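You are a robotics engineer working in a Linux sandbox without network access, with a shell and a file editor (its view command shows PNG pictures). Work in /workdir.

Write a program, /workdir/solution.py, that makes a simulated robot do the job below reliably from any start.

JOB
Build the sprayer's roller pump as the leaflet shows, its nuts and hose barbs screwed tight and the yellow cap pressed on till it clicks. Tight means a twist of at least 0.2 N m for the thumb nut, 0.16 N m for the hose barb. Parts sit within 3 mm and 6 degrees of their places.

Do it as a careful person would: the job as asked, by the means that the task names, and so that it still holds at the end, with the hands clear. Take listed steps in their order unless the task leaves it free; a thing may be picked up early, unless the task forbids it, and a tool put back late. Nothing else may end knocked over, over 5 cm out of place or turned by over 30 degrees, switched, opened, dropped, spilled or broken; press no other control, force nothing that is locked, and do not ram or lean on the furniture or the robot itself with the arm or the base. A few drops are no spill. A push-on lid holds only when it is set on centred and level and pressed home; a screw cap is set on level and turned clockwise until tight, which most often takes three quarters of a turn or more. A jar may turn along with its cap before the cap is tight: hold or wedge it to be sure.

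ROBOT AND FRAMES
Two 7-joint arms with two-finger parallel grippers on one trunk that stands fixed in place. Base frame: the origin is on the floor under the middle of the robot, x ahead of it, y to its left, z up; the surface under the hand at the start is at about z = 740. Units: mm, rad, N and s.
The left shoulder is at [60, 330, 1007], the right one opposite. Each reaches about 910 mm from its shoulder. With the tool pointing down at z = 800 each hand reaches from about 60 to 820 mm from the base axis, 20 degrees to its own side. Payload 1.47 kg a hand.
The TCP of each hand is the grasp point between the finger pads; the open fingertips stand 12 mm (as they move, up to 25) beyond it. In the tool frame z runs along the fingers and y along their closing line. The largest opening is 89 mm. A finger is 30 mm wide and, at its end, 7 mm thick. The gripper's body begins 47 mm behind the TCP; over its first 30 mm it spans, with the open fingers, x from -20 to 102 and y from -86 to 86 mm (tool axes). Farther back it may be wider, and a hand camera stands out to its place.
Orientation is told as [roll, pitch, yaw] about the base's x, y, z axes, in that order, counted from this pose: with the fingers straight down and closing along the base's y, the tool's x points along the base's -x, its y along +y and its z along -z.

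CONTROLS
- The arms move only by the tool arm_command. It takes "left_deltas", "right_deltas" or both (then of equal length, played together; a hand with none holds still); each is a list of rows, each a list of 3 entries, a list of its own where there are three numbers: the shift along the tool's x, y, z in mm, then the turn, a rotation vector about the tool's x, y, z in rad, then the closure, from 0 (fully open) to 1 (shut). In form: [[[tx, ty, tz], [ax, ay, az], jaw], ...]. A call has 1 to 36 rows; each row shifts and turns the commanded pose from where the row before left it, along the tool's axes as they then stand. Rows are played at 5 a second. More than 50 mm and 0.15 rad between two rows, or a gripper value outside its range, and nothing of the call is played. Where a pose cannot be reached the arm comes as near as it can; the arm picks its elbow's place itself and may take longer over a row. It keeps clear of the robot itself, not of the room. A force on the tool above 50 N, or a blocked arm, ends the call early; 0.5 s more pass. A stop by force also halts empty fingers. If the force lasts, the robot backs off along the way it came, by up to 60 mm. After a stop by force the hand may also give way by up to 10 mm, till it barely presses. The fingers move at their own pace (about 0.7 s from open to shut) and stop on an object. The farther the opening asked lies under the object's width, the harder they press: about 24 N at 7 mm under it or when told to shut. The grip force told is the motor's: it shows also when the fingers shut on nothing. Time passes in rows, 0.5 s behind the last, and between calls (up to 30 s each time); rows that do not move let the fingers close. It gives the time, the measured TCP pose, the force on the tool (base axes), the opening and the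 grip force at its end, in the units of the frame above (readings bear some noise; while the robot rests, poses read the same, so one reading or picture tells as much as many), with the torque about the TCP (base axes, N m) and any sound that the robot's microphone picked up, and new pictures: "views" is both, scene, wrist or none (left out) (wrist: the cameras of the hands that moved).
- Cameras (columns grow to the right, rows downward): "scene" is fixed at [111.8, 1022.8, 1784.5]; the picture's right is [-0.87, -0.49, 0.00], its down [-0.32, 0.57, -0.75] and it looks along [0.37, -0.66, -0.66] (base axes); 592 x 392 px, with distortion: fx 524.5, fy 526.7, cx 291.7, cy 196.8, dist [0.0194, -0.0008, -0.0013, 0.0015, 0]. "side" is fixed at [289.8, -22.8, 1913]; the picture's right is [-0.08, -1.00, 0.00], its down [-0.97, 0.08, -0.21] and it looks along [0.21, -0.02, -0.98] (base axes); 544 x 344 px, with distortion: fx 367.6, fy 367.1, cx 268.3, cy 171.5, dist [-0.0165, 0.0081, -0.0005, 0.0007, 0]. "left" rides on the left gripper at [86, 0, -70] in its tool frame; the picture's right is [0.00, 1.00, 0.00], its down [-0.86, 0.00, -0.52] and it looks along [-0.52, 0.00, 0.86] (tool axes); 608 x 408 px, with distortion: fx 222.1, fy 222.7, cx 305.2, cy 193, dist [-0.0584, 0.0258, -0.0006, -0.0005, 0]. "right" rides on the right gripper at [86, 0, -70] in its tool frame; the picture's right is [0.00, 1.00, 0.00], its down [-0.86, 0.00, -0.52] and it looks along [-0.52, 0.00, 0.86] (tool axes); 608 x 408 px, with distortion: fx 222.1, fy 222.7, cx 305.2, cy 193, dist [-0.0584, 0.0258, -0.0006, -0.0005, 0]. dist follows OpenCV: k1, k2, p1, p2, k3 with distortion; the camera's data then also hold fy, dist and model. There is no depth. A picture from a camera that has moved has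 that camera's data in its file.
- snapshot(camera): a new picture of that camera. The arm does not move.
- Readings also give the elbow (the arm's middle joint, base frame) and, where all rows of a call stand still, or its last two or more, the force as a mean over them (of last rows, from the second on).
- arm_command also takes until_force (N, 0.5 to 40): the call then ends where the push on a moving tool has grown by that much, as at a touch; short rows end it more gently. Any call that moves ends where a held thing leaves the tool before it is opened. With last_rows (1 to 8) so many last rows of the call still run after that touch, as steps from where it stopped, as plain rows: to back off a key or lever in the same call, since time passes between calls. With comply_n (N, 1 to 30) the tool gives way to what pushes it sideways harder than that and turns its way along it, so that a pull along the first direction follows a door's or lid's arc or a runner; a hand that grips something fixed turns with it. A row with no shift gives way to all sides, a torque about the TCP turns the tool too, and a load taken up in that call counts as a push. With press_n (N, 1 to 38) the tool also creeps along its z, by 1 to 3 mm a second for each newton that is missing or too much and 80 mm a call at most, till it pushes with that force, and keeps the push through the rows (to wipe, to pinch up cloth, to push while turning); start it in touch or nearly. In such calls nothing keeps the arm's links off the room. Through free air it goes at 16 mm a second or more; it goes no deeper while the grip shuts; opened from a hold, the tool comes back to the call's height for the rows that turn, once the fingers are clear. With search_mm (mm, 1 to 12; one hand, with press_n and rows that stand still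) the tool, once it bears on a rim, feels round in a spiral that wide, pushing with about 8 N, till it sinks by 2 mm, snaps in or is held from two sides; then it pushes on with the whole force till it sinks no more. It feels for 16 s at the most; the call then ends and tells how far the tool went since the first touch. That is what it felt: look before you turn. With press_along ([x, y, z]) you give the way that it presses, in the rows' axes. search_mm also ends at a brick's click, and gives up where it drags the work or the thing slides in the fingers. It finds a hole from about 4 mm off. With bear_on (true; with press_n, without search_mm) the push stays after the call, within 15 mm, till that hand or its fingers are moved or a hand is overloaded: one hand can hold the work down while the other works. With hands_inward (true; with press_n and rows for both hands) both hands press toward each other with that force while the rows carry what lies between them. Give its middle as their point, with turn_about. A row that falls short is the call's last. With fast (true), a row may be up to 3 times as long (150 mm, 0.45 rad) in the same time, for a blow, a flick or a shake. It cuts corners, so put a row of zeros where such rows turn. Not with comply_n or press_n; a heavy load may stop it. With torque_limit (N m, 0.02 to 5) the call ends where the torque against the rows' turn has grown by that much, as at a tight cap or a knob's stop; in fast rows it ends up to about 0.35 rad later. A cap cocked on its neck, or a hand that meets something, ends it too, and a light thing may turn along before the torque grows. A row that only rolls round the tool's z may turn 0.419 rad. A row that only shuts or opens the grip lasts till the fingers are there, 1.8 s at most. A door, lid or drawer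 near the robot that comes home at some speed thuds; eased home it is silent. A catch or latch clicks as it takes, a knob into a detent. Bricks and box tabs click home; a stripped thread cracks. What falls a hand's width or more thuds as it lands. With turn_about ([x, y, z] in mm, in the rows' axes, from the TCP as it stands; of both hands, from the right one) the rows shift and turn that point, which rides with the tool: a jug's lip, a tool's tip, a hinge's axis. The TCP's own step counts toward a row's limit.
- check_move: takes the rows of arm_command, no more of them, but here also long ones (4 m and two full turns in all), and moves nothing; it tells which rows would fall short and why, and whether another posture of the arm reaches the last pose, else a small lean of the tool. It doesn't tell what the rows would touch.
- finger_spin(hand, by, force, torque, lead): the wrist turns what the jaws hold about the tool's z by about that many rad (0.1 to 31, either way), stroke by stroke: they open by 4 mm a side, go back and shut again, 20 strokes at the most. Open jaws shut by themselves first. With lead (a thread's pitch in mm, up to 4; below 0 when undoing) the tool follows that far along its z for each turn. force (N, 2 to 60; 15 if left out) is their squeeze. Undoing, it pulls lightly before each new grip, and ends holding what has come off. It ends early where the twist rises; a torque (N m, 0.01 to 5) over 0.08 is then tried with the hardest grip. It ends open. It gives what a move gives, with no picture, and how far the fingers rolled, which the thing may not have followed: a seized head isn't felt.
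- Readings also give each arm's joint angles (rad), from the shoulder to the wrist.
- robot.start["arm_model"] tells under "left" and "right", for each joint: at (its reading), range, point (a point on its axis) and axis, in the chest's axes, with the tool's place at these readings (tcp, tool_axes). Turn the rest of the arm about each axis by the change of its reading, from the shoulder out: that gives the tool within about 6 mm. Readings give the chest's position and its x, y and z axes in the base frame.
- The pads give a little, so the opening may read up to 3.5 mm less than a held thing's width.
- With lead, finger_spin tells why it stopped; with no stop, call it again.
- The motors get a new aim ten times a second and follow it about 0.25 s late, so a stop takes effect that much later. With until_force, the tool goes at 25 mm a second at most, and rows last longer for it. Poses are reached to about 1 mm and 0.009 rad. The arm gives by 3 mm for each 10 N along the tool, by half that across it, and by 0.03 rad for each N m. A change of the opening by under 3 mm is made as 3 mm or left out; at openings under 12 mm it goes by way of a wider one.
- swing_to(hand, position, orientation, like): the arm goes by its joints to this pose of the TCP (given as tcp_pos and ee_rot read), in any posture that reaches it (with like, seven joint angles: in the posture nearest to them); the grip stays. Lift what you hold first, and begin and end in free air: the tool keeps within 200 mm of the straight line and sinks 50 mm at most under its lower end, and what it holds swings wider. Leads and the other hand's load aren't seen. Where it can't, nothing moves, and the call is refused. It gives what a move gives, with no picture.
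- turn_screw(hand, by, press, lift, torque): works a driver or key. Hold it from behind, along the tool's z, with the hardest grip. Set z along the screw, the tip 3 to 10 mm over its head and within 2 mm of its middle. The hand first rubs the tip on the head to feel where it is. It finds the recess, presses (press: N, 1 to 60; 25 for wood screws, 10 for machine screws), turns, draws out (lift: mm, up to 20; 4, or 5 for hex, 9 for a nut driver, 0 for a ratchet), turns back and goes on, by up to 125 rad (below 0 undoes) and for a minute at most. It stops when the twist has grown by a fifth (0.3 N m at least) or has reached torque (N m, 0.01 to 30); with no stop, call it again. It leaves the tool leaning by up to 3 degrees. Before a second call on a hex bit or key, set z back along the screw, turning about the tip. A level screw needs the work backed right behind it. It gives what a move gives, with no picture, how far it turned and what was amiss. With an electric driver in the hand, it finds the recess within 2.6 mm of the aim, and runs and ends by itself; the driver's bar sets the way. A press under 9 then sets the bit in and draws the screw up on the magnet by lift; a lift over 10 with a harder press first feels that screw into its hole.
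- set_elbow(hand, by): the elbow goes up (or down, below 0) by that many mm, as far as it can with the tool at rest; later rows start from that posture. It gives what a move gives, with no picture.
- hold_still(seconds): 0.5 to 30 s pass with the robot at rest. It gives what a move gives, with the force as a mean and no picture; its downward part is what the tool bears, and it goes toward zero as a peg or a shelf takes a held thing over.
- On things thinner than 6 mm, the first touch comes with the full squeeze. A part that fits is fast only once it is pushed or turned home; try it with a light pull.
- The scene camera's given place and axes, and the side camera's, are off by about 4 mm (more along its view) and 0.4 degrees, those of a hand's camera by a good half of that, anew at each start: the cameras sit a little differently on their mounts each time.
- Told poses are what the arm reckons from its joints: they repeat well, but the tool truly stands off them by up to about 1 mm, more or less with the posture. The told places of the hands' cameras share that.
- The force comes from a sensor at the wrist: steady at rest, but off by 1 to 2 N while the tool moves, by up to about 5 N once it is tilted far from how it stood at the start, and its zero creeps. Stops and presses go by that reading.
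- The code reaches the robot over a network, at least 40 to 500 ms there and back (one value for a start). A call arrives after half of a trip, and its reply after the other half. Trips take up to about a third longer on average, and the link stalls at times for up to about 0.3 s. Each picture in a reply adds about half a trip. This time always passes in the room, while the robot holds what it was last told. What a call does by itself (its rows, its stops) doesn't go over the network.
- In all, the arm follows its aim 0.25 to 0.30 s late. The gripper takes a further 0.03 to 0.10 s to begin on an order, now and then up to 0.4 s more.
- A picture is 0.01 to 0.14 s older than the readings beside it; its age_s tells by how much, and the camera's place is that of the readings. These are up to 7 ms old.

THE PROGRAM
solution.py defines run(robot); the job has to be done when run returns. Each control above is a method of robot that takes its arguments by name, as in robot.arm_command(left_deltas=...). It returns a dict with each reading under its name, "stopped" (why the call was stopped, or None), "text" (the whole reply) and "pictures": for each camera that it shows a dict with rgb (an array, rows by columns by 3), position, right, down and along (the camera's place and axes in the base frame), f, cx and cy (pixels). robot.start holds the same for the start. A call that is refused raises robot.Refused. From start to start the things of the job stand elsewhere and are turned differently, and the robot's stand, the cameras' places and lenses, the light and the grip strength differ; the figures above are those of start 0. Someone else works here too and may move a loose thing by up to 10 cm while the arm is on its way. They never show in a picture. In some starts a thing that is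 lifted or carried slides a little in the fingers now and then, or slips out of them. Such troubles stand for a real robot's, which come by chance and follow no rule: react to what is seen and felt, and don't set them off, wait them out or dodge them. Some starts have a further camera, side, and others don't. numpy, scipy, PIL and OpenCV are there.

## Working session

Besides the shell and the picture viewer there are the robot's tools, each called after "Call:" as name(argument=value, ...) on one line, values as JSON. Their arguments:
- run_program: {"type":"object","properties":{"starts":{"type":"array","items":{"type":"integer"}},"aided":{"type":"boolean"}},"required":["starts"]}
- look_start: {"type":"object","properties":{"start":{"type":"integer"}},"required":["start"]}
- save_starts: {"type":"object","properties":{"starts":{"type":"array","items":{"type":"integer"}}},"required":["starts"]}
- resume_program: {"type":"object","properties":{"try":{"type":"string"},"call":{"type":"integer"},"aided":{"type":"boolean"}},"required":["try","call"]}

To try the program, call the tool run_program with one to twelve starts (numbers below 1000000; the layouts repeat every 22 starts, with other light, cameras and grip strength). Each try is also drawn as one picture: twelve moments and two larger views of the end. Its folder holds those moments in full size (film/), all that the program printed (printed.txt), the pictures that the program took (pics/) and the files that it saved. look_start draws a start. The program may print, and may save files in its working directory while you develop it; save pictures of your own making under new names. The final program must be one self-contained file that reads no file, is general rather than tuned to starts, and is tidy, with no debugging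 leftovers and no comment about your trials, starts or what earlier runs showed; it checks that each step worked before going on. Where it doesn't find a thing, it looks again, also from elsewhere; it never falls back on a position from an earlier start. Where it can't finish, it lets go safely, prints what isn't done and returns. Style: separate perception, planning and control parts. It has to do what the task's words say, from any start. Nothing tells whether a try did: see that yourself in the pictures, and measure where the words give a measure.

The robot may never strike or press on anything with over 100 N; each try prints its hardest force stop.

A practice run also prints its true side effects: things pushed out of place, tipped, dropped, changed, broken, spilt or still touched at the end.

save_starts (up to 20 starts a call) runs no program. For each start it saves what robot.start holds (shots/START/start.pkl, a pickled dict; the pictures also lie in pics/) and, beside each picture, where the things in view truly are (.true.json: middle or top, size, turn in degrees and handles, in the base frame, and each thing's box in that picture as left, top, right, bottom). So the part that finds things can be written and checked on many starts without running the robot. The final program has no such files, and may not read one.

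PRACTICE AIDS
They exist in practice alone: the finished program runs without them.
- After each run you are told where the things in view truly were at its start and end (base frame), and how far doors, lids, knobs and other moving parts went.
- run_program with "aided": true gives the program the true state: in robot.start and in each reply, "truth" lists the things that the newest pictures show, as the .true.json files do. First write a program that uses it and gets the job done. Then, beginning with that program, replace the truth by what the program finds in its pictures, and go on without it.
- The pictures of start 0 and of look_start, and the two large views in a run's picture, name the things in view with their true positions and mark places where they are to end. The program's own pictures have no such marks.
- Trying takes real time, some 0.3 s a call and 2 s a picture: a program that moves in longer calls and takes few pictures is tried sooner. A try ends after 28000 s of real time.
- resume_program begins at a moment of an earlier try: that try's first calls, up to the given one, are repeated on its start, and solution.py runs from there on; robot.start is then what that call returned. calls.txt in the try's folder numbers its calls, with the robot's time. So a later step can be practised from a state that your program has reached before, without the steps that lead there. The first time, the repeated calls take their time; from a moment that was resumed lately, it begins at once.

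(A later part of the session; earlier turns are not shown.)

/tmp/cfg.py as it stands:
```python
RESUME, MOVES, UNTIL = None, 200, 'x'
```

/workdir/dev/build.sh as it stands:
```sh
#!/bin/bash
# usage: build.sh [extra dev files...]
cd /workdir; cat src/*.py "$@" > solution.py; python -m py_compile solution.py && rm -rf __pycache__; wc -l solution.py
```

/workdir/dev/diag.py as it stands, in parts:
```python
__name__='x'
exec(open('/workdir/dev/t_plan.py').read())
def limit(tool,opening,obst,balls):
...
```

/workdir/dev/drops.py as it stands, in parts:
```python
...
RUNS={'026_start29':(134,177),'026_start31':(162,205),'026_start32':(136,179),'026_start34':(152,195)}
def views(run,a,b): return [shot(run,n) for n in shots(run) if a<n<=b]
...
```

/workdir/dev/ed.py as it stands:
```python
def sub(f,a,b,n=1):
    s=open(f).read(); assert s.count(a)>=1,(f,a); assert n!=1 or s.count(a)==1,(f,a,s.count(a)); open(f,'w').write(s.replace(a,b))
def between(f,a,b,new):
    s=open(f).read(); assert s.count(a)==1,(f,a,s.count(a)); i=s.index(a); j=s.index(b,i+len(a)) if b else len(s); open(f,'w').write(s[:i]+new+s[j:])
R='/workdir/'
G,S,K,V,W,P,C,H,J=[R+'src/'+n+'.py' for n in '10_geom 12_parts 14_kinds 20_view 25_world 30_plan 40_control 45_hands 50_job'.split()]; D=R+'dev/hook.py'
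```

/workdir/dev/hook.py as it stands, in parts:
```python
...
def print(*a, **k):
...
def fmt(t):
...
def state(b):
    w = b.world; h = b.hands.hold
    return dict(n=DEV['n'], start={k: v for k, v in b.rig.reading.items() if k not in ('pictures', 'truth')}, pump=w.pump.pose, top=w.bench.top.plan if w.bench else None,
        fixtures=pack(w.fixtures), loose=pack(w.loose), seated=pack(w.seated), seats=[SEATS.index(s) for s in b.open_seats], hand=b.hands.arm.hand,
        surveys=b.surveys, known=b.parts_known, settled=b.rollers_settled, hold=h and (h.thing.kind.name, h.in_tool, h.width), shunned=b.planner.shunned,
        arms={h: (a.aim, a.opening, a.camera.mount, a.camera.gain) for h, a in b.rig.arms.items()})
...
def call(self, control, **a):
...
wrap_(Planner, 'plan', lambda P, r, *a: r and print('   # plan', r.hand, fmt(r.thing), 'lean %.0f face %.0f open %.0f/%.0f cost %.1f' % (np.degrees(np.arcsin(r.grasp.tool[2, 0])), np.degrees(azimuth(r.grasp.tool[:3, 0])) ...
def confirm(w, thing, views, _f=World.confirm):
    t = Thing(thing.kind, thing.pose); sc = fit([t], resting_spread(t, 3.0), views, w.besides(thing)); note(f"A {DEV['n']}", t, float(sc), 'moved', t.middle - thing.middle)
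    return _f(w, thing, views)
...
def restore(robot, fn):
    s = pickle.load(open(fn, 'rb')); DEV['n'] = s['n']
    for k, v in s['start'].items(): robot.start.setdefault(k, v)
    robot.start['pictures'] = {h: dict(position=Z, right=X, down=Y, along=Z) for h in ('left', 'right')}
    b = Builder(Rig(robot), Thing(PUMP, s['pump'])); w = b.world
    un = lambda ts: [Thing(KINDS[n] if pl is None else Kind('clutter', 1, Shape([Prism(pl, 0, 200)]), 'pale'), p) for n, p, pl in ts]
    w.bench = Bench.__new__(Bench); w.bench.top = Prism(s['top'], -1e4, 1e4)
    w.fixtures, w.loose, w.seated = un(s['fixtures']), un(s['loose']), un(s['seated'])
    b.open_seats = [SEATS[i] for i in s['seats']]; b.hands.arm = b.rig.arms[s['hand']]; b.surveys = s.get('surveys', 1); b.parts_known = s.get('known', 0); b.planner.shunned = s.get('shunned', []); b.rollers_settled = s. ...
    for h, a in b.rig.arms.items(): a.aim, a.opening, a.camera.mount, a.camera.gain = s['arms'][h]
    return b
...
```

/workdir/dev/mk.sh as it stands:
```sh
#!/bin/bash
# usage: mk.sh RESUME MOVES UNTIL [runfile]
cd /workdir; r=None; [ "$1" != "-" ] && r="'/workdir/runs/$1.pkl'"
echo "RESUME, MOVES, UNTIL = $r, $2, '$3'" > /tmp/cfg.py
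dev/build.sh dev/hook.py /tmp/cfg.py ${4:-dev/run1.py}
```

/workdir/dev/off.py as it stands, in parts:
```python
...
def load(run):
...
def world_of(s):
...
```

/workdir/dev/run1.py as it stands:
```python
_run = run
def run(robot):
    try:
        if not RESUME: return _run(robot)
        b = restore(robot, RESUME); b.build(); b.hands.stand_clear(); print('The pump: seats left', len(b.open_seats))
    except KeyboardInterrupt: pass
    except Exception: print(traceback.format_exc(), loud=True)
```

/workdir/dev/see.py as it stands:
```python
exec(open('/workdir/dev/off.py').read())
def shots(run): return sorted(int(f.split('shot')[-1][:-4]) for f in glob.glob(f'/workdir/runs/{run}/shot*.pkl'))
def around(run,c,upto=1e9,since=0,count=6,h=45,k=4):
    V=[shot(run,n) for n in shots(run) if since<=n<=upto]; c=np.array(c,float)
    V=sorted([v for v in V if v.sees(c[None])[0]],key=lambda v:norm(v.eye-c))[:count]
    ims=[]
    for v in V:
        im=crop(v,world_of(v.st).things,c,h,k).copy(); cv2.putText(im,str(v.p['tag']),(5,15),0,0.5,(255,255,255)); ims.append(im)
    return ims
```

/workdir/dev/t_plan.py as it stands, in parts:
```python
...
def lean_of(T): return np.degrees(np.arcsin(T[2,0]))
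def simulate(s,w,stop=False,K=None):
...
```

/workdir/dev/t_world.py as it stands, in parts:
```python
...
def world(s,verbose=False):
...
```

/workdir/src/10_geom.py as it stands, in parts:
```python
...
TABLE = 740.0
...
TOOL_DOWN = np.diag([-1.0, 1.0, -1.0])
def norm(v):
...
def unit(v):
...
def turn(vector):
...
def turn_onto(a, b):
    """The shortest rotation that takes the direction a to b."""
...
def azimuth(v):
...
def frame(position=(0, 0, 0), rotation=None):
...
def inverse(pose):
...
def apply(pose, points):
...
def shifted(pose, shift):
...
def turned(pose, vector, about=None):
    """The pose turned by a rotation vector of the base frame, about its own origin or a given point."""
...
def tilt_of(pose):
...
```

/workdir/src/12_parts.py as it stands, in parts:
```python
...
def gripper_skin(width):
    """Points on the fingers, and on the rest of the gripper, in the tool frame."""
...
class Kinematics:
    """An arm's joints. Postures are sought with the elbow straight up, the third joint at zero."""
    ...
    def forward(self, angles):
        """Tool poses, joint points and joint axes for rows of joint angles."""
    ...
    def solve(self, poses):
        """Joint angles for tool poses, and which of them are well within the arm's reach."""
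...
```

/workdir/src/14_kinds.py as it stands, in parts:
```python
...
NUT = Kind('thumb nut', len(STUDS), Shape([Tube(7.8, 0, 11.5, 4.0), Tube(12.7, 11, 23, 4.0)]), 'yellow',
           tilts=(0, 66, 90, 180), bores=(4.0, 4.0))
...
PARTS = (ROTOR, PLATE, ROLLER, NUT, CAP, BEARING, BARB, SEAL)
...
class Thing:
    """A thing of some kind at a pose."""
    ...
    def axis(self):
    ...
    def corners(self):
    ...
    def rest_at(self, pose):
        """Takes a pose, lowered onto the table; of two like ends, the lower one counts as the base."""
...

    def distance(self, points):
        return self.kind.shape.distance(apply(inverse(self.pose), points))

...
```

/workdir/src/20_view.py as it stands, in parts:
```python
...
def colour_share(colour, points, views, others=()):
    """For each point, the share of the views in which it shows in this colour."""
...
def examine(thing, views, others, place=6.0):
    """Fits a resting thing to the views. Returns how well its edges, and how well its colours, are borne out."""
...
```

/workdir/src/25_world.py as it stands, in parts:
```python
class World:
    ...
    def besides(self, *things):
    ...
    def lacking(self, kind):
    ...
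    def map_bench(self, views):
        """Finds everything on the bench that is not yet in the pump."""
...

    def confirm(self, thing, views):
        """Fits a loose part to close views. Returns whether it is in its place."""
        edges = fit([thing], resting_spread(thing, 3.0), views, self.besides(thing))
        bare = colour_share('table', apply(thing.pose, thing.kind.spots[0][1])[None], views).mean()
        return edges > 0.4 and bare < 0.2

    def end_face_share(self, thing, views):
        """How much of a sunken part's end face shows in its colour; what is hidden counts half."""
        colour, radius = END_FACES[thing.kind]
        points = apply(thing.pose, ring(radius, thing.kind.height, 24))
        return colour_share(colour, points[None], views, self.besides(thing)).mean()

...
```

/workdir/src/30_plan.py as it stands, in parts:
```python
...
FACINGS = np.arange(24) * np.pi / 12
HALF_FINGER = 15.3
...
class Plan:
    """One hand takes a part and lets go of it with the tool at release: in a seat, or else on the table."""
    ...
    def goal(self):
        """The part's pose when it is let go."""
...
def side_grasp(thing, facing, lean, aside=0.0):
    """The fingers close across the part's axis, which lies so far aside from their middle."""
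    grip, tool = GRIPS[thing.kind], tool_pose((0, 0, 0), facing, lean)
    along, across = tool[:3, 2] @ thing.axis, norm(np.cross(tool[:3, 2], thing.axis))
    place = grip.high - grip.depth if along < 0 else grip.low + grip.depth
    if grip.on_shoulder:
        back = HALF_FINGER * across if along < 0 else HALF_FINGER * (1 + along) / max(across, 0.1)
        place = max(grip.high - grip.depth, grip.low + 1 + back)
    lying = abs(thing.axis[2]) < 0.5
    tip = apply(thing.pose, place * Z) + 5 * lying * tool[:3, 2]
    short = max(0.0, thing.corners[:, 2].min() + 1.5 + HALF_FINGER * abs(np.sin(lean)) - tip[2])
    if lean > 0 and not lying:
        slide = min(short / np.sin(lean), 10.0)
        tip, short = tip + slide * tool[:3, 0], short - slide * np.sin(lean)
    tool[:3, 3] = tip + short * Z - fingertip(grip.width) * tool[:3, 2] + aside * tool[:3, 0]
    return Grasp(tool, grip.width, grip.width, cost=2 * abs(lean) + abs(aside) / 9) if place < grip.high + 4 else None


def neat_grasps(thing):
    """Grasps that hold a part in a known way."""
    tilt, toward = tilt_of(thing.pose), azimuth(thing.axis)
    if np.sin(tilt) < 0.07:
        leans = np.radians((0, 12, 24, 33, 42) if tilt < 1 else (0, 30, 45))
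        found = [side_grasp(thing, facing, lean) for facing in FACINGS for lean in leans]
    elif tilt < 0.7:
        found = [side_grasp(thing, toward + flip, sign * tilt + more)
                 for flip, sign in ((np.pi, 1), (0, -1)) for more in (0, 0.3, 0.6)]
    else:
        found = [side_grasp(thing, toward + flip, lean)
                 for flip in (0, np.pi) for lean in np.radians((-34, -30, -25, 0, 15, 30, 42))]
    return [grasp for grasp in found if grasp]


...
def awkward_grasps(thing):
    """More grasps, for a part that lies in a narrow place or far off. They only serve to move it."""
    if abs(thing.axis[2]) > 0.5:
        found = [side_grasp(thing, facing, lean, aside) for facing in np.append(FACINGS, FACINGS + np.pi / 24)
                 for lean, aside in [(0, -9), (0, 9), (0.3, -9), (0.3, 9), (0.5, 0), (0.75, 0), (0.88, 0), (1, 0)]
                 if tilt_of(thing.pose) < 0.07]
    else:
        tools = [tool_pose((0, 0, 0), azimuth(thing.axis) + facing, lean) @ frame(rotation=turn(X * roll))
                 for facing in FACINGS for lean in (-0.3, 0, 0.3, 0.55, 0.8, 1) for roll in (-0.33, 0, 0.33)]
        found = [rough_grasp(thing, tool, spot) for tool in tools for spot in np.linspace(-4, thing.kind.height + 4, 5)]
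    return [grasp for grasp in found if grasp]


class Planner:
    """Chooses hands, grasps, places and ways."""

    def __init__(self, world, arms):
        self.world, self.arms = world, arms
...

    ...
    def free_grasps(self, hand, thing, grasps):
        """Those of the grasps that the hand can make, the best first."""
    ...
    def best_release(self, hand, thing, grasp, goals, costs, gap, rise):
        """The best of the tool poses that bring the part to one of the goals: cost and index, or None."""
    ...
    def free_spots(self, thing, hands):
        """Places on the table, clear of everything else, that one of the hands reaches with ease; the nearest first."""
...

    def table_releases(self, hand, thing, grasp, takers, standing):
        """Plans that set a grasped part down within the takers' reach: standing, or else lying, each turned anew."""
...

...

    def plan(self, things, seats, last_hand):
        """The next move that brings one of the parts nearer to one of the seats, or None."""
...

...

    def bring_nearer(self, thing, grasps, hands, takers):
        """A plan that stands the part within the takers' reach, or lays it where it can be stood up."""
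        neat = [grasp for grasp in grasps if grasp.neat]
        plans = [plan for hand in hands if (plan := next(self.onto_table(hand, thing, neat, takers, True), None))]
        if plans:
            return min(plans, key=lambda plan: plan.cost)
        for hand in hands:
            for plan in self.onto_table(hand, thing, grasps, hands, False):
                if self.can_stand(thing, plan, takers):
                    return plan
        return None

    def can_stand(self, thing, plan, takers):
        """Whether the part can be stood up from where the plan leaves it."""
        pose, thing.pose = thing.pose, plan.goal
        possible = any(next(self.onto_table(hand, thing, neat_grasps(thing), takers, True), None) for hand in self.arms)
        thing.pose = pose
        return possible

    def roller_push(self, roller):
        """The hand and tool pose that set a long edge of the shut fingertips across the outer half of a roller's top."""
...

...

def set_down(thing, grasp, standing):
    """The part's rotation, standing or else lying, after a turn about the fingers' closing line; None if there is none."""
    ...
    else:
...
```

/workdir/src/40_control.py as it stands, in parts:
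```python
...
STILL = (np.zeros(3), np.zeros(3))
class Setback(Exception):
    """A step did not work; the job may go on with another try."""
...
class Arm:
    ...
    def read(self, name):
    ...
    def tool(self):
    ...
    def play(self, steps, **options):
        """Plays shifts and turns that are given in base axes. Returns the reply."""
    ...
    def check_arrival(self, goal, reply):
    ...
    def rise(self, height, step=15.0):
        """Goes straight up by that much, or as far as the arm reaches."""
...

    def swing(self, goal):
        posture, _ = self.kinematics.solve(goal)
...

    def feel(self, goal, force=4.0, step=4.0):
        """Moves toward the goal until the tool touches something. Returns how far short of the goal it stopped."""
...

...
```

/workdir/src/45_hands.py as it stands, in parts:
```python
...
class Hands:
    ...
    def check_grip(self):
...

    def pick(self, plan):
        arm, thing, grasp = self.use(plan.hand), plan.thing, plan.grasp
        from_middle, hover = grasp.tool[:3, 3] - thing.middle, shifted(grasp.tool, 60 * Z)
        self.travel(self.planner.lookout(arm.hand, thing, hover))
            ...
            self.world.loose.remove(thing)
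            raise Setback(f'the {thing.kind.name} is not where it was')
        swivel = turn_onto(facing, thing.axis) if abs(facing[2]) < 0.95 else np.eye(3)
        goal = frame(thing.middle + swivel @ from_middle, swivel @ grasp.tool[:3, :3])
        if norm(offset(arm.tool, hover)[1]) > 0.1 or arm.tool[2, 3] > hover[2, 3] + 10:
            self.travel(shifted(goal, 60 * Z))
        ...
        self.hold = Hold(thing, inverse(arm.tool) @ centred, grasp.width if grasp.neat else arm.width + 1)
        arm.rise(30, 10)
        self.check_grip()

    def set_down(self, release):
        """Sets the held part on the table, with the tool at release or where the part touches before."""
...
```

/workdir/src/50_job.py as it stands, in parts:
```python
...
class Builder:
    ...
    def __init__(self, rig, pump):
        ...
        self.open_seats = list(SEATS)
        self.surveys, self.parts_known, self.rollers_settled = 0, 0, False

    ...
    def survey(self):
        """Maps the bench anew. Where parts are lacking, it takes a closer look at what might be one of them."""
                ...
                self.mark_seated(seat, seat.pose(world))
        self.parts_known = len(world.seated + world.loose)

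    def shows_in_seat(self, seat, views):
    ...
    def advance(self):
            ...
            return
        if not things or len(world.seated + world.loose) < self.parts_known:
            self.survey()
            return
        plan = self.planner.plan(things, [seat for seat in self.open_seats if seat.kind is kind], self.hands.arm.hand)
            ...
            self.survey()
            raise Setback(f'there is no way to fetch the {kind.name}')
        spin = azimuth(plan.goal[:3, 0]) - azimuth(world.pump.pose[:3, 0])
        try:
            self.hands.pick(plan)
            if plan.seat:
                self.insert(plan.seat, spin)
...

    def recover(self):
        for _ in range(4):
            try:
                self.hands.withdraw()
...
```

```bash
cd /workdir && grep -B3 REFUSED runs/026_start30/log.txt | cut -c1-400; python - <<'E'
exec(open('/workdir/dev/ed.py').read())
between(C,"    def swing(self, goal):","    def feel(self",'''    def swing(self, goal, posture=None, halvings=2):
        """Goes to a pose by the joints; if the robot finds no way there, by way of the posture halfway."""
        posture = self.kinematics.solve(goal)[0][0] if posture is None else posture
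        orientation = Rotation.from_matrix(goal[:3, :3] @ TOOL_DOWN).as_euler('xyz')
        try:
            reply = self.rig.call('swing_to', hand=self.hand, position=goal[:3, 3].tolist(),
                                  orientation=orientation.tolist(), like=posture.tolist())
        except Setback:
            if not halvings:
                raise
            halfway = (self.read('joint angles') + posture) / 2
            self.swing(self.kinematics.forward(halfway[None])[0][0], halfway, halvings - 1)
            self.swing(goal, posture, halvings - 1)
            return
        if reply['stopped']:
            self.play([STILL] * 2)
        self.aim = self.tool if reply['stopped'] else goal
        self.check_arrival(goal, reply)

''')
sub(P,"""    if lean > 0 and not lying:
        slide = min(short / np.sin(lean), 10.0)
""","""    if lean and not lying:
        slide = np.clip(short / np.sin(lean), -10.0, 10.0)
""")
sub(P,"if tilt < 1 else (0, 30, 45))","if tilt < 1 else (-34, -30, -25, 0, 24, 42))")
sub(P,"                 if tilt_of(thing.pose) < 0.07]","                 if np.sin(tilt_of(thing.pose)) < 0.07]")
between(P,"    def table_releases(","    def plan(self",'''    def table_releases(self, hand, thing, grasp, takers, righted):
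        """Plans that set a grasped part down within the takers' reach; if it will not stand there, each turned anew."""
        spots, costs = self.free_spots(thing, takers)
        near = np.flatnonzero(norm((spots - self.arms[hand].shoulder)[:, :2]) < 680)[:30:3]
        rotation = set_down(thing, grasp, righted)
        if rotation is None or not len(near):
            return
        base = -rotation @ thing.kind.shape.middle * [1, 1, 0] - (thing.kind.shape.corners @ rotation[2]).min() * Z
        goals = [frame(spots[k], turn(Z * yaw)) @ frame(base, rotation) for k in near for yaw in FACINGS]
        extra = np.repeat(costs[near], len(FACINGS))
        for _ in range(1 if abs(rotation[2, 2]) > 0.99 else 12):
            best = self.best_release(hand, thing, grasp, goals, extra, 6, 60)
            if not best:
                break
            yield Plan(hand, thing, grasp, best[2], grasp.cost + best[0] + 3)
            extra[best[1] % len(FACINGS)::len(FACINGS)] += 5

    def onto_table(self, hand, thing, grasps, takers, righted):
        """Plans that take a part with one of the grasps and set it down within the takers' reach."""
        grasps = [grasp for grasp in grasps if set_down(thing, grasp, righted) is not None]
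        for grasp in itertools.islice(self.free_grasps(hand, thing, grasps), 6):
            yield from self.table_releases(hand, thing, grasp, takers, righted)

    def put_away(self, hand, thing, grasp):
        """A plan that sets a held part down anywhere, or None."""
        plans = (self.table_releases(hand, thing, grasp, [hand], righted) for righted in (True, False))
        return next(itertools.chain.from_iterable(plans), None)

''')
between(P,"    def bring_nearer(","    def roller_push(",'''    def bring_nearer(self, thing, grasps, hands, takers):
        """A plan that stands the part within the takers' reach, or else leaves it where it can be righted."""
        for righted in (True, False):
            fetchers = takers if righted and thing.axis[2] > -0.7 else hands
            plans = [next((plan for plan in self.onto_table(hand, thing, grasps, fetchers, righted)
                           if self.leads_on(plan, takers)), None) for hand in hands]
            if any(plans):
                return min(filter(None, plans), key=lambda plan: plan.cost)
        return None

    def leads_on(self, plan, takers):
        """Whether the plan leaves the part standing, or where it can be righted."""
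        thing, pose = plan.thing, plan.thing.pose
        thing.rest_at(plan.goal)
        possible = thing.axis[2] > 0.99 or any(next(self.onto_table(hand, thing, neat_grasps(thing), takers, True), None)
                                               for hand in self.arms)
        thing.pose = pose
        return possible

''')
s=open(P).read(); i=s.index("def set_down(thing, grasp, standing)")
open(P,'w').write(s[:i]+'''def set_down(thing, grasp, righted):
    """The rotation in which a part is set down; None if the tool would lean too far for it.

    A righted part is turned about the fingers' closing line: from lying to standing, or from upside down to lying.
    """
    pointing, camera, change = grasp.tool[:3, 2], grasp.tool[:3, 0], np.eye(3)
    if righted and (not grasp.neat or abs(grasp.tool[:3, 1] @ thing.axis) > 0.5):
        return None
    if righted and thing.axis[2] < -0.7:
        change = turn_onto(thing.axis, -unit(pointing * [1, 1, 0] + 1e-6 * X))
    elif righted:
        change = turn_onto(thing.axis, -Z if thing.kind.two_ended and pointing @ thing.axis > 0 else Z)
    return change @ thing.pose[:3, :3] if change[2] @ pointing < -0.4 and change[2] @ camera > -0.58 else None
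''')
sub(K,'''    def distance(self, points):
        return self.kind.shape.distance(apply(inverse''','''    def other_rests(self):
        """The thing in the same place, tipped into the other ways in which it might rest."""
        across = unit(np.cross(Z, self.axis)) if abs(self.axis[2]) < 0.99 else X
        tilts = [tilt * side for tilt in self.kind.tilts for side in (1, -1)[:1 + (0 < tilt < np.pi)]]
        for tilt in tilts:
            if abs(tilt - tilt_of(self.pose)) > 0.2 and (np.sin(tilt) ** 2 > 0.5) == (abs(self.axis[2]) < 0.7):
                other = Thing(self.kind, turned(self.pose, across * (tilt - tilt_of(self.pose)), self.middle))
                other.pose = shifted(other.pose, (self.corners[:, 2].min() - other.corners[:, 2].min()) * Z)
                yield other

    def distance(self, points):
        return self.kind.shape.distance(apply(inverse''')
between(W,"    def confirm(","    def end_face_share",'''    def confirm(self, thing, views):
        """Fits a loose part to close views, tipped over if that suits them better. Returns whether it is there."""
        others = self.besides(thing)
        edges = examine(thing, views, others, 3.0)[0]
        for rival in list(thing.other_rests()) if thing.kind.bores else []:
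            if (more := examine(rival, views, others)[0]) > edges + 0.1:
                thing.pose, edges = rival.pose, more
        bare = colour_share('table', apply(thing.pose, thing.kind.spots[0][1])[None], views).mean()
        return edges > 0.4 and bare < 0.2

''')
sub(H,"""    def pick(self, plan):
""","""    def pick(self, plan):
        \"\"\"Takes a part up. Returns False, without touching it, if it turns out to rest otherwise than planned for.\"\"\"
""")
sub(H,"""            raise Setback(f'the {thing.kind.name} is not where it was')
""","""            raise Setback(f'the {thing.kind.name} is not where it was')
        if abs(facing[2] - thing.axis[2]) > 0.2 or facing @ thing.axis < 0:
            return False
""")
sub(H,"""        arm.rise(30, 10)
        self.check_grip()
""","""        arm.rise(30, 10)
        self.check_grip()
        return True
""")
sub(J,"""            self.hands.pick(plan)
""","""            if not self.hands.pick(plan):
                return
""")
sub(J,"self.surveys, self.parts_known, self.rollers_settled = 0, 0, False","self.surveys, self.map_stale, self.rollers_settled = 0, True, False")
sub(J,"        self.parts_known = len(world.seated + world.loose)\n","        self.map_stale = False\n")
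sub(J,"if not things or len(world.seated + world.loose) < self.parts_known:","if not things or self.map_stale:")
sub(J,"""            self.survey()
            raise Setback(f'there is no way""","""            raise Setback(f'there is no way""")
sub(J,"""    def recover(self):
""","""    def recover(self):
        self.map_stale = True
""")
D='/workdir/dev/hook.py'
sub(D,"known=b.parts_known","stale=b.map_stale"); sub(D,"b.parts_known = s.get('known', 0)","b.map_stale = s.get('stale', True)")
E
cat dev/t_plan.py | head -50
```

```text
16 r swing   t24 [556.3 159.8 898.5] F [ 0.   0.  -0.1] w 88.7 g 0.2 tw -0.01  
18 r swing   t27 [556.  160.  899.1] F [ 0.   0.  -0.2] w 88.7 g 0.0 tw 0.00  
20 r swing   t30 [556.3 160.3 899.3] F [ 0.2 -0.3 -0.3] w 88.7 g 0.2 tw -0.00  
22 REFUSED swing_to was refused: it found no way there; nothing moved {'hand': 'right', 'position': [330.0, -480.0, 1020.0], 'orientation': [0.0, 0.0, -2.0707963267948966], 'like': [-0.506549474765347, -0.5849801519399324, 0.0, 2.416626875623867, -4.6702308849746675e-05, 1.3098595897825311, -1.5777321285711607]}
exec(open('/workdir/dev/off.py').read())
def get_world(s): return world_of(pickle.load(open(f'/workdir/dev/worlds/{s}.pkl','rb')))
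def kins(s):
    S=pickle.load(open(f'/workdir/shots/{s}/start.pkl','rb')); ch=frame(S['chest position'],np.array(S['chest axes']).T)
    return {h:Kinematics(S['arm_model'][h],ch) for h in('left','right')}
def lean_of(T): return np.degrees(np.arcsin(T[2,0]))
def simulate(s,w,stop=False,K=None):
    P=Planner(w,K or kins(s)); free=list(SEATS); log=[]; t0=time.time(); n=0; hand='left'; worst=0
    while free:
        kind=free[0].kind; seats=[x for x in free if x.kind is kind]; plan=None
        ths=[t for t in w.loose if t.kind is kind]; t1=time.time()
        plan=P.plan(ths,seats,hand); hand=plan.hand if plan else hand; worst=max(worst,time.time()-t1)
        n+=1
        if not plan or n>45:
            if stop: return P,ths,seats
            log.append(f'\n   FAIL {[fmt(t) for t in ths]}\n'); free=[x for x in free if x.kind is not kind]; continue
        t=plan.thing; lean=lean_of(plan.grasp.tool)
        if not plan.seat or plan.cost>4 or abs(lean)>1: log.append(f"{t.kind.name[:3]}{plan.hand[0]}{'' if plan.seat else '>'}{'%.0f'%lean if abs(lean)>1 else ''}{'!' if plan.grasp.opening<plan.grasp.width+10 else ''}({plan.cost:.1f})")
        t.pose=plan.release@inverse(plan.grasp.tool)@t.pose
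        if t.kind.two_ended and t.axis[2]<-.9: t.pose=turned(t.pose,X*np.pi,t.middle)
        if plan.seat: t.pose=plan.seat.pose(w); w.loose.remove(t); w.seated.append(t); free.remove(plan.seat)
    print(s,'%.0fs(%.0f)'%(time.time()-t0,worst),n,' '.join(log),flush=True)
ALL=[s for s in range(22) if s!=20]
if __name__=='__main__':
    for s in eval(sys.argv[1]): simulate(s,get_world(s))
```

```bash
cd /workdir && cat dev/surv.py | head -30; cat > /tmp/t6.py <<'E'
exec(open('/workdir/dev/drops.py').read())
src=open('/workdir/dev/t_plan.py').read(); exec(src[src.index('def get_world'):src.index('ALL=')])
for run in list(RUNS)[int(sys.argv[1])::2]:
    a,b=RUNS[run]; V=views(run,a,b); st=pickle.load(open(f'/workdir/runs/{run}/state{b}.pkl','rb')); w=world_of(st)
    t0=time.time(); w.map_bench(V)
    print(run,'%.0fs'%(time.time()-t0),[fmt(t) for t in w.loose if t.kind.colour=='yellow'],'lack',{k.name:w.lacking(k) for k in PARTS if w.lacking(k)},[fmt(t) for t in w.doubtful])
    S=st['start']; ch=frame(S['chest position'],np.array(S['chest axes']).T)
    simulate(run,w,K={h:Kinematics(S['arm_model'][h],ch) for h in('left','right')})
E
(python /tmp/t6.py 0 > /tmp/o0 2>&1 & python /tmp/t6.py 1 > /tmp/o1 2>&1; wait); cat /tmp/o0 /tmp/o1
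```

```text
exec(open('/workdir/dev/see.py').read())
import os
def survey_views(s):
    """views of the survey with calibrated mounts, and the pump"""
    if os.path.exists(f'/workdir/runs/016_start{s}/state42.pkl'):
        V=[shot(f'016_start{s}',n) for n in shots(f'016_start{s}')]; return V,Thing(PUMP,V[0].st['pump'])
    V,c=load(f'006_start{s}')
    pump=detect([PUMP],V[:2],[])[0][1]
    for h in ('right','left'):
        pump.pose[2,3]=TABLE
        fit([pump],resting_spread(pump,height=0.05),[v for v in V if v.hand==h and v.tag=='calib'],spans=(7,5,4,3,2,1.5,1.5),camera=c[h])
    for v in V: v.remount()
    return V[2:],pump
ALL=[s for s in range(22) if s!=20]
def pack(w):
    p=lambda ts:[(t.kind.name,t.pose,t.kind.shape.solids[0].plan if t.kind.name=='clutter' else None) for t in ts]
    return dict(pump=w.pump.pose,top=w.bench.top.plan,fixtures=p(w.fixtures),loose=p(w.loose),seated=p(w.seated))
def top_view(V,w,k=0.4):
    xs,ys=np.meshgrid(np.arange(1100,300,-1/k),np.arange(750,-750,-1/k),indexing='ij')
    P=np.dstack([xs,ys,xs*0+TABLE]); im=np.zeros(xs.shape+(3,),np.uint8); best=np.zeros(xs.shape)
    for v in V:
        pl=v.places(P); ok=v.clear.take(pl); q=unit(v.eye-P)[...,2]*ok
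        m=q>best; im[m]=v.rgb.reshape(-1,3)[pl][m]; best[m]=q[m]
    px=lambda p:np.stack([(750-p[...,1])*k,(1100-p[...,0])*k],-1).astype(np.int32)
    for t in w.things:
        cv2.polylines(im,[cv2.convexHull(px(t.corners))],True,(255,0,255) if t in w.fixtures else (0,255,255),1)
    cv2.polylines(im,[px(w.bench.top.plan)],True,(255,255,0),1)
    return im
if __name__=='__main__':
  _detect=detect
026_start29 19s ['thumb (410.2,-124.2,763.2 tilt 180)', 'cap(752.1,429.0,752.1 tilt 90)', 'thumb (357.5,196.8,763.3 tilt 180)', 'thumb (498.3,-150.5,763.2 tilt 180)', 'thumb (563.3,-435.6,746.8 tilt 66)'] lack {} ['hose b(575.9,84.4,764.3 tilt 97)', 'hose b(582.9,-91.4,764.3 tilt 97)']
026_start29 414s(98) 34 rolr>12(5.5) rolr>-25(6.8) thur>-30(8.0) thul>-30(7.0) thur>-25(6.3) thul>57(7.3) thur>-30(6.5) thul>57(7.6) thur>-30(6.7) hosl>(8.5) hosl>-30(6.8) hosr>32(9.6) hosr>-34(6.9) capl>(5.2) capl>-30(7.2)
026_start32 27s ['cap(446.7,25.3,739.7)', 'thumb (522.5,-425.7,739.8)', 'thumb (528.9,-495.7,739.3)', 'thumb (558.1,-573.6,763.4 tilt 180)', 'thumb (583.4,-485.5,762.8 tilt 180)'] lack {} ['roller(566.7,132.1,757.5 tilt 90)', 'roller(537.0,90.8,757.5 tilt 90)', 'hose b(571.6,78.3,747.9 y-0.1)']
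026_start32 50s(20) 31 rotl25(2.0) rolr>24(6.4) rolr>24(6.5) rolr>12(6.1) roll>-25(6.3) thur>57(8.0) thur>-30(7.8) thur>57(7.6) thur>-30(7.0) seal>50(8.4) hosr>-34(6.6) hosr>(7.9) hosr>-34(7.2)
026_start31 20s ['cap(336.7,408.4,762.0 tilt 180)', 'thumb (375.0,-108.3,764.1 tilt 180)', 'thumb (728.5,-204.2,762.9 tilt 180)', 'thumb (402.7,9.3,763.4 tilt 180)', 'thumb (408.0,-67.4,753.1 tilt 90)'] lack {} ['hose b(570.0,180.0,748.0 y-6.0)']
026_start31 35s(11) 33 roll>12(5.9) rolr>-25(9.0) thur>-30(7.6) thur>-30(6.9) thur>(4.8) thul>-30(8.8) thul>-30(6.7) thur>-30(7.5) thul>-30(6.7) thul>-30(6.7) hosr>-34!(8.4) hosr>-34(6.6) capl>-25(8.2) capl>-30(7.3)
026_start34 25s ['cap(582.0,471.8,739.7)', 'thumb (574.0,276.6,740.3)', 'thumb (743.4,-312.4,763.0 tilt 180)', 'thumb (622.1,-213.9,763.0 tilt 180)', 'thumb (285.8,88.4,747.2 tilt 67)'] lack {} ['roller(527.3,207.9,757.5 tilt 90)', 'roller(564.5,13.5,757.6 tilt 90)', 'thumb (622.6,-213.1,743.3)', 'hose b(577.0,10.7,764.2 tilt 97)']
026_start34 53s(10) 31 rotl-25(1.8) rolr>12(5.6) rolr>12(5.7) rolr>-25(6.5) thul>-30(9.5) thul>-30(6.7) thul>-25(6.2) thur>57(7.9) thur>-30(7.1) hosr>(7.2) hosl>-34(9.7) hosr>(8.5) hosl>-34(7.1)
```

```bash
cd /workdir && cat > /tmp/t7.py <<'E'
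exec(open('/workdir/dev/drops.py').read())
src=open('/workdir/dev/t_plan.py').read(); exec(src[src.index('def get_world'):src.index('ALL=')])
run='026_start29'
a,b=RUNS[run]; V=views(run,a,b); st=pickle.load(open(f'/workdir/runs/{run}/state{b}.pkl','rb')); w=world_of(st); w.map_bench(V)
S=st['start']; ch=frame(S['chest position'],np.array(S['chest axes']).T)
_l=Planner.leads_on; _p=Planner.plan; L=[]
def lo(P,plan,takers):
    r=_l(P,plan,takers); L.append((plan.hand[0],int(lean_of(plan.grasp.tool)),plan.goal[:3,3].round(),int(np.degrees(azimuth(plan.goal[:3,2]))),int(np.degrees(tilt_of(plan.goal))),r)); return r
def pl(P,things,seats,h):
    L.clear(); t0=time.time(); r=_p(P,things,seats,h)
    if time.time()-t0>8: print('%.0f s'%(time.time()-t0),[fmt(t) for t in things],fmt(r.thing),len(L),L[:4],L[-2:],flush=True)
    return r
Planner.leads_on=lo; Planner.plan=pl
simulate(run,w,K={h:Kinematics(S['arm_model'][h],ch) for h in('left','right')})
E
timeout 570 python /tmp/t7.py
```

```text
124 s ['thumb (410.2,-124.2,763.2 tilt 180)', 'thumb (357.5,196.8,763.3 tilt 180)', 'thumb (498.3,-150.5,763.2 tilt 180)', 'thumb (563.3,-435.6,746.8 tilt 66)'] thumb (498.3,-150.5,763.2 tilt 180) 26 [('l', 0, array([ 390., -100.,  763.]), 178, 179, False), ('l', 0, array([ 390., -100.,  763.]), 178, 179, False), ('l', 0, array([ 390., -100.,  763.]), 163, 179, False), ('l', 0, array([ 390., -100.,  763.]), -166, 179, False)] [('l', -34, array([331., -33., 753.]), 165, 89, True), ('r', -29, array([457., -54., 753.]), -75, 90, True)]
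116 s ['thumb (410.2,-124.2,763.2 tilt 180)', 'thumb (357.5,196.8,763.3 tilt 180)', 'thumb (457.0,-53.9,752.6 tilt 90)', 'thumb (563.3,-435.6,746.8 tilt 66)'] thumb (457.0,-53.9,752.6 tilt 90) 26 [('r', 0, array([ 390., -135.,  763.]), 178, 179, False), ('r', 0, array([ 390., -135.,  763.]), 163, 179, False), ('r', 0, array([ 390., -135.,  763.]), -166, 179, False), ('r', 0, array([ 390., -135.,  763.]), 148, 179, False)] [('r', -29, array([425., -30., 740.]), -130, 0, np.True_), ('l', -29, array([390.,   5., 740.]), -167, 0, np.True_)]
125 s ['thumb (410.2,-124.2,763.2 tilt 180)', 'thumb (357.5,196.8,763.3 tilt 180)', 'thumb (563.3,-435.6,746.8 tilt 66)'] thumb (563.3,-435.6,746.8 tilt 66) 25 [('l', 0, array([ 390., -100.,  763.]), 178, 179, False), ('l', 0, array([ 390., -100.,  763.]), 178, 179, False), ('l', 0, array([ 390., -100.,  763.]), 163, 179, False), ('l', 0, array([ 390., -100.,  763.]), -166, 179, False)] [('r', 0, array([355., 180., 763.]), -152, 179, False), ('r', -25, array([ 565., -450.,  740.]), 66, 0, np.True_)]
123 s ['thumb (410.2,-124.2,763.2 tilt 180)', 'thumb (357.5,196.8,763.3 tilt 180)'] thumb (410.2,-124.2,763.2 tilt 180) 26 [('r', 0, array([ 390., -100.,  763.]), 178, 179, False), ('r', 0, array([ 390., -100.,  763.]), 178, 179, False), ('r', 0, array([ 390., -100.,  763.]), -166, 179, False), ('r', 0, array([ 390., -100.,  763.]), 163, 179, False)] [('r', 57, array([398., -92., 753.]), -134, 89, True), ('l', 57, array([362., -74., 753.]), 127, 90, True)]
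```

```bash
cd /workdir && cat > /tmp/t8.py <<'E'
exec(open('/workdir/dev/drops.py').read())
src=open('/workdir/dev/t_plan.py').read(); exec(src[src.index('def get_world'):src.index('ALL=')])
run='026_start29'
a,b=RUNS[run]; st=pickle.load(open(f'/workdir/runs/{run}/state{b}.pkl','rb')); w=world_of(st)
w.loose=[t for t in w.loose if t.kind in (NUT,)]; t=w.loose[0]; print(fmt(t), t.axis)
S=st['start']; ch=frame(S['chest position'],np.array(S['chest axes']).T); P=Planner(w,{h:Kinematics(S['arm_model'][h],ch) for h in('left','right')})
for hand in P.arms:
    G=[g for g in neat_grasps(t) if set_down(t,g,True) is not None]; print(hand,len(G))
    for g in itertools.islice(P.free_grasps(hand,t,G),6):
        t0=time.time(); p=next(P.table_releases(hand,t,g,[hand],True),None)
        print(int(lean_of(g.tool)),int(np.degrees(azimuth(g.tool[:3,0]))),'%.1f'%g.cost,g.tool[:3,3],p and (lean_of(p.release),p.release[:3,3]),'%.1fs'%(time.time()-t0))
E
python /tmp/t8.py
```

```text
thumb (410.2,-124.2,763.2 tilt 180) [-0.  0. -1.]
left 72
-25 -59 1.1 [ 410.98 -125.47  770.82] None 0.2s
-25 -75 1.2 [ 410.62 -125.62  770.82] None 0.2s
-24 -45 1.2 [ 411.29 -125.24  770.82] None 0.2s
-25 -90 1.2 [ 410.23 -125.68  770.82] None 0.2s
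-25 -29 1.2 [ 411.53 -124.92  770.82] None 0.2s
-25 -105 1.3 [ 409.84 -125.62  770.82] None 0.2s
right 72
-25 59 1.2 [ 410.98 -122.87  770.82] None 0.2s
-25 0 1.2 [ 411.73 -124.17  770.82] None 0.2s
-25 75 1.2 [ 410.62 -122.72  770.82] None 0.3s
-25 89 1.3 [ 410.23 -122.67  770.82] None 0.3s
-24 15 1.3 [ 411.68 -123.78  770.82] None 0.2s
-25 -15 1.3 [ 411.68 -124.56  770.82] None 0.2s
```

```bash
cd /workdir && python - <<'E'
exec(open('/workdir/dev/ed.py').read())
s=open(P).read(); i=s.index("def set_down(thing, grasp, righted)")
open(P,'w').write(s[:i].rstrip('\n')+'\n')
sub(P,"class Planner:",'''def set_down(thing, grasp, righted):
    """The pose in which a part is set down, over the origin; None if the tool would lean too far for it.

    A righted part is turned about the fingers' closing line: from lying to standing, or from upside down to lying.
    """
    pointing, change = grasp.tool[:3, 2], np.eye(3)
    if righted and (not grasp.neat or abs(grasp.tool[:3, 1] @ thing.axis) > 0.5):
        return None
    if righted and thing.axis[2] < -0.7:
        change = turn_onto(thing.axis, -unit(pointing * [1, 1, 0] + 1e-6 * X))
    elif righted:
        change = turn_onto(thing.axis, -Z if thing.kind.two_ended and pointing @ thing.axis > 0 else Z)
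    pose = frame(rotation=change) @ shifted(thing.pose, -thing.middle)
    pose[2, 3] += TABLE - apply(pose, thing.kind.shape.corners)[:, 2].min()
    tool = pose @ inverse(thing.pose) @ grasp.tool
    fingers, rest = (apply(tool, points)[:, 2].min() - TABLE for points in gripper_skin(round(grasp.width)))
    return pose if tool[2, 2] < -0.4 and tool[2, 0] > -0.58 and fingers > -3 and rest > 4 else None


class Planner:''')
between(P,"        rotation = set_down(thing, grasp, righted)\n","        extra = np.repeat",'''        pose = set_down(thing, grasp, righted)
        if pose is None or not len(near):
            return
        goals = [frame(spots[k] * [1, 1, 0], turn(Z * yaw)) @ pose for k in near for yaw in FACINGS]
''')
sub(P,"abs(rotation[2, 2]) > 0.99","abs(pose[2, 2]) > 0.99")
sub(P,"(-34, -30, -25, 0, 24, 42))","(-34, -30, 0, 24, 42, 57))")
E
(python /tmp/t6.py 0 > /tmp/o0 2>&1 & python /tmp/t6.py 1 > /tmp/o1 2>&1; wait); cat /tmp/o0 /tmp/o1 | grep -v lack;  (python dev/t_plan.py "ALL[0::2]" > /tmp/o0 2>&1 & python dev/t_plan.py "ALL[1::2]" > /tmp/o1 2>&1; wait); cat /tmp/o0 /tmp/o1
```

```text
Still running in the background as job /tmp/bash_jobs.1000/610cb6798ee7 (pid 6097).
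```

```bash
cat /tmp/bash_jobs.1000/610cb6798ee7/stdout; echo ---; cat /tmp/o0 /tmp/o1; ps aux | grep python | head
```

```text
---
026_start29 31s ['thumb (410.2,-124.2,763.2 tilt 180)', 'cap(752.1,429.0,752.1 tilt 90)', 'thumb (357.5,196.8,763.3 tilt 180)', 'thumb (498.3,-150.5,763.2 tilt 180)', 'thumb (563.3,-435.6,746.8 tilt 66)'] lack {} ['hose b(575.9,84.4,764.3 tilt 97)', 'hose b(582.9,-91.4,764.3 tilt 97)']
026_start29 767s(30) 50 rolr>12(5.5) rolr>-25(6.8) thur>(4.3) thur>(4.2) thur>(4.2) thur>(4.2) thur>(4.2) thur>(4.2) thur>(4.2) thur>(4.2) thur>(4.2) thur>(4.2) thur>(4.2) thur>(4.2) thur>(4.2) thur>(4.2) thur>(4.2) thur>(4.2) thur>(4.2) thur>(4.2) thur>(4.2) thur>(4.2) thur>(4.2) thur>(4.2) thur>(4.2) thur>(4.2) thur>(4.2) thur>(4.2) thur>(4.2) thur>(4.2) thur>(4.2) thur>(4.2) thur>(4.2) thur>(4.2) thur>(4.3) 
   FAIL ['thumb (390.0,-100.0,763.0 tilt 180)', 'thumb (355.0,180.0,763.0 tilt 180)', 'thumb (498.3,-150.5,763.2 tilt 180)', 'thumb (563.3,-435.6,746.8 tilt 66)']
 
   FAIL ['seal(446.2,556.8,740.0)']
 
   FAIL ['bearin(499.0,120.1,739.7)']
 
   FAIL ['hose b(760.8,16.3,756.0 tilt 96)', 'hose b(847.3,-382.7,756.0 tilt 97)']
 
   FAIL ['cap(752.1,429.0,752.1 tilt 90)']

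026_start32 31s ['cap(446.7,25.3,739.7)', 'thumb (522.5,-425.7,739.8)', 'thumb (528.9,-495.7,739.3)', 'thumb (558.1,-573.6,763.4 tilt 180)', 'thumb (583.4,-485.5,762.8 tilt 180)'] lack {} ['roller(566.7,132.1,757.5 tilt 90)', 'roller(537.0,90.8,757.5 tilt 90)', 'hose b(571.6,78.3,747.9 y-0.1)']
026_start32 228s(9) 50 rotl25(2.0) rolr>24(6.4) rolr>24(6.5) rolr>12(6.1) roll>-25(6.3) thur>(5.0) thur>(4.7) thur>(4.7) thur>(4.7) thur>(4.7) thur>(4.7) thur>(4.7) thur>(4.7) thur>(4.7) thur>(4.7) thur>(4.7) thur>(4.7) thur>(4.7) thur>(4.7) thur>(4.7) thur>(4.7) thur>(4.7) thur>(4.7) thur>(4.7) thur>(4.7) thur>(4.7) thur>(4.7) thur>(4.7) thur>(4.7) thur>(4.7) thur>(4.7) thur>(4.7) thur>(4.7) thur>(4.7) 
   FAIL ['thumb (460.0,-520.0,763.0 tilt 180)', 'thumb (583.4,-485.5,762.8 tilt 180)']
 
   FAIL ['seal(890.8,259.1,740.0)']
 
   FAIL ['bearin(522.1,304.0,740.3)']
 
   FAIL ['hose b(266.2,36.6,756.5 tilt 97)', 'hose b(713.1,-24.9,756.3 tilt 98)']
 
   FAIL ['cap(446.7,25.3,739.7)']

026_start31 28s ['cap(336.7,408.4,762.0 tilt 180)', 'thumb (375.0,-108.3,764.1 tilt 180)', 'thumb (728.5,-204.2,762.9 tilt 180)', 'thumb (402.7,9.3,763.4 tilt 180)', 'thumb (408.0,-67.4,753.1 tilt 90)'] lack {} ['hose b(570.0,180.0,748.0 y-6.0)']
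026_start31 960s(44) 50 roll>12(5.9) rolr>-25(9.0) thur>(4.8) thul>(4.5) thul>(4.5) thul>(4.5) thul>(4.5) thul>(4.5) thul>(4.5) thul>(4.5) thul>(4.5) thul>(4.5) thul>(4.5) thul>(4.5) thul>(4.5) thul>(4.5) thul>(4.5) thul>(4.5) thul>(4.5) thul>(4.5) thul>(4.5) thul>(4.5) thul>(4.5) thul>(4.5) thul>(4.5) thul>(4.5) thul>(4.5) thul>(4.5) thul>(4.5) thul>(4.5) thul>(4.5) thur>(4.8) thur>(4.6) thur>(4.6) thur>(4.6) 
   FAIL ['thumb (425.0,-170.0,763.1 tilt 180)', 'thumb (670.0,-170.0,763.0 tilt 180)', 'thumb (402.7,9.3,763.4 tilt 180)', 'thumb (408.0,-67.4,753.1 tilt 90)']
 
   FAIL ['seal(542.3,281.8,764.3)']
 
   FAIL ['bearin(689.3,463.3,740.1)']
 
   FAIL ['hose b(458.5,352.4,756.6 tilt 97)', 'hose b(428.9,32.7,756.9 tilt 98)']
 
   FAIL ['cap(336.7,408.4,762.0 tilt 180)']

agent     6327  0.0  0.0   4320  2692 ?        S    07:50   0:00 grep python
```

```bash
kill -- -$(cat /tmp/bash_jobs.1000/610cb6798ee7/pid); cd /workdir && python - <<'E'
exec(open('/workdir/dev/ed.py').read())
sub(P,"""    lying = abs(thing.axis[2]) < 0.5
    tip""","""    lying = abs(thing.axis[2]) < 0.5
    if lying and along < 0:
        place = max(place, 1 + HALF_FINGER * across - 5 * along)
    tip""")
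between(P,"    return pose if tool[2, 2] < -0.4","\n\nclass Planner","""    drop = max(0.0, 1 - fingers, 5 - rest)
    fine = tool[2, 2] < -0.4 and tool[2, 0] > -0.58 and drop < (3 if abs(pose[2, 2]) > 0.99 else 11)
    return shifted(pose, drop * Z) if fine else None
""")
sub(P,"The pose in which a part is set down, over the origin;","The pose in which a part is let go, over the origin;")
between(P,"        possible = thing.axis[2] > 0.99","        thing.pose = pose\n        return possible","""        further = (plan for hand in self.arms
                   for plan in itertools.islice(self.onto_table(hand, thing, neat_grasps(thing), takers, True), 2))
        possible = thing.axis[2] > 0.99 or any(self.leads_on(plan, takers) for plan in further)
""")
E
sed -i 's/n>45/n>42/' dev/t_plan.py
(timeout 280 python /tmp/t6.py 0 > /tmp/o0 2>&1 & timeout 280 python /tmp/t6.py 1 > /tmp/o1 2>&1; wait); cat /tmp/o0 /tmp/o1 | grep -v lack;  (timeout 280 python dev/t_plan.py "ALL[0::2]" > /tmp/o0 2>&1 & timeout 280 python dev/t_plan.py "ALL[1::2]" > /tmp/o1 2>&1; wait); cat /tmp/o0 /tmp/o1
```

```text
026_start29 25s(3) 34 rolr>12(5.5) rolr>-25(6.8) thul>-30(6.4) thur>-25(6.8) thul>-30(6.4) thul>-25(7.0) thur>-30(7.3) thul>-25(7.0) thur>(7.0) hosl>(8.5) hosl>-30(6.8) hosr>32(9.6) hosr>-34(6.9) capl>(5.4) capl>-25(7.5)
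026_start32 19s(4) 31 rotl25(2.0) rolr>24(6.4) rolr>24(6.5) rolr>12(6.1) roll>-25(6.3) thur>-30(7.0) thur>-25(7.6) thur>-30(6.6) thur>-25(7.2) seal>50(8.4) hosr>-34(6.6) hosr>(7.9) hosr>-34(7.2)
026_start31 23s(2) 32 roll>12(5.9) rolr>-25(9.0) thul>-30(7.0) thul>-25(7.1) thur>-30(6.9) thur>-25(7.4) thur>-30(6.9) thul>-25(7.1) thul>-25(7.1) hosr>-34!(8.4) hosr>-34(6.6) capl>-30(6.8) capl>-25(7.1)
026_start34 21s(5) 31 rotl-25(1.8) rolr>12(5.6) rolr>12(5.7) rolr>-25(6.5) thur>-30(7.0) thur>-25(7.2) thul>-30(8.8) thul>-25(7.0) thul>-25(6.2) hosr>(7.2) hosl>-34(9.7) hosr>(8.5) hosl>-34(7.1)
0 13s(2) 26 roll>12(6.0) rolr>-25(7.1) thur>24(6.5) hosr>15(6.4) hosl>-34(6.9) hosr>(8.2) hosr>-34(7.1)
2 14s(1) 28 rolr>12(6.3) rolr>12(5.8) rolr>12(6.1) rolr>12(6.6) thul>12(6.8) hosr>(5.2) hosr>-34(8.1) hosr>-30(7.7) capl>12(5.3)
4 12s(1) 24 thul>42(9.6) seal>24(6.7) hosr>-30(7.0) hosr>32(9.2) hosr>-34(8.1)
6 14s(2) 30 rolr>12(6.2) rolr>(5.3) rolr>(5.4) rolr>12(6.4) thur>12(6.1) thur>(5.2) seal>24(6.2) beal>50(8.6) hosl>-34(6.7) hosl>(8.1) hosl>-34(6.8)
8 11s(1) 27 rolr>33(8.1) rolr>12(6.1) thul>12(6.4) thur>24(7.1) beal>33(7.0) hosr>-34(6.9) hosl>15(6.1) hosr>-34(7.0)
10 17s(3) 27 rotl25(2.0) rolr>24(7.0) rolr>24(7.0) rolr>12(6.4) seal>50(8.5) hosr>(5.0) hosr>-34(7.4) hosr>(8.0) hosl>-34(6.7)
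12 13s(1) 25 rotl-25(1.8) rolr>12(5.6) rolr>12(5.7) thul>12(5.9) hosr>(5.8) hosr>-34(7.3) hosr>-34(7.3)
14 13s(2) 25 rolr>12(5.4) thur>12(5.4) hosl>15(6.5) hosr>-34(6.9) hosr>-34(7.0) capr>24(7.3)
16 17s(6) 24 rolr>12(5.6) 
   FAIL ['seal(939.2,-530.1,739.9)']
 hosl>(4.9) hosr>-34(6.8) hosl>(11.5) hosl>-34(9.3)
18 12s(3) 26 roll>12(5.7) thur>12(6.0) hosr>(4.9) hosr>-34(10.8) hosl>(8.1) hosl>-34(7.0) capl>42(7.8)
21 10s(1) 26 rolr>24(6.4) thur>24(6.2) thul>12(5.8) sear>12(5.7) hosr>-34(6.4) hosr>(5.2) hosr>-34(7.2)
1 11s(1) 22 thur>24(6.6) hosr>-30(7.1) hosr>-30(7.6)
3 10s(1) 23 rotl-25(1.6) rolr>42(8.4) rolr>12(6.1) hosl>-34(6.8) hosr>-34(7.0)
5 9s(1) 24 rotl>-7(5.7) rolr>12(5.6) thur>24(6.3) hosr>-30(6.9) hosr>-34(7.5)
7 15s(2) 25 rolr>12(5.9) thur>12(5.4) hosl>(8.6) hosl>-34(7.1) hosr>32(9.6) hosr>-34(6.9)
9 13s(2) 24 roll>12(5.8) roll>12(5.9) beal>12(5.2) hosr>-34(8.8) hosl>-34(7.2)
11 16s(3) 28 rolr>24(7.2) rolr>12(5.5) rolr>12(6.0) thur>12(5.4) beal>33(7.0) hosr>(5.2) hosr>-34(7.0) hosl>(8.5) hosl>-30(6.6)
13 11s(2) 23 thur>12(5.5) hosr>-34(7.5) hosl>17(8.6) hosl>-34(7.5)
15 15s(2) 25 rolr>12(5.6) thur>24(6.3) hosr>17(8.0) hosr>-34(6.9) hosl>17(8.7) hosl>-34(7.0)
17 13s(1) 25 rolr>12(6.2) roll>24(6.9) roll>12(5.8) thul>12(5.9) hosr>-34(7.4) hosl>-34(7.6)
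19 10s(1) 25 roll>24(6.8) thur>12(5.9) seal>24(6.3) hosr>-34(7.8) hosr>15(6.2) hosl>-34(6.7)
```

```bash
cd /workdir && dev/mk.sh 026_start31/state205 200 x
```

```text
2214 solution.py
```

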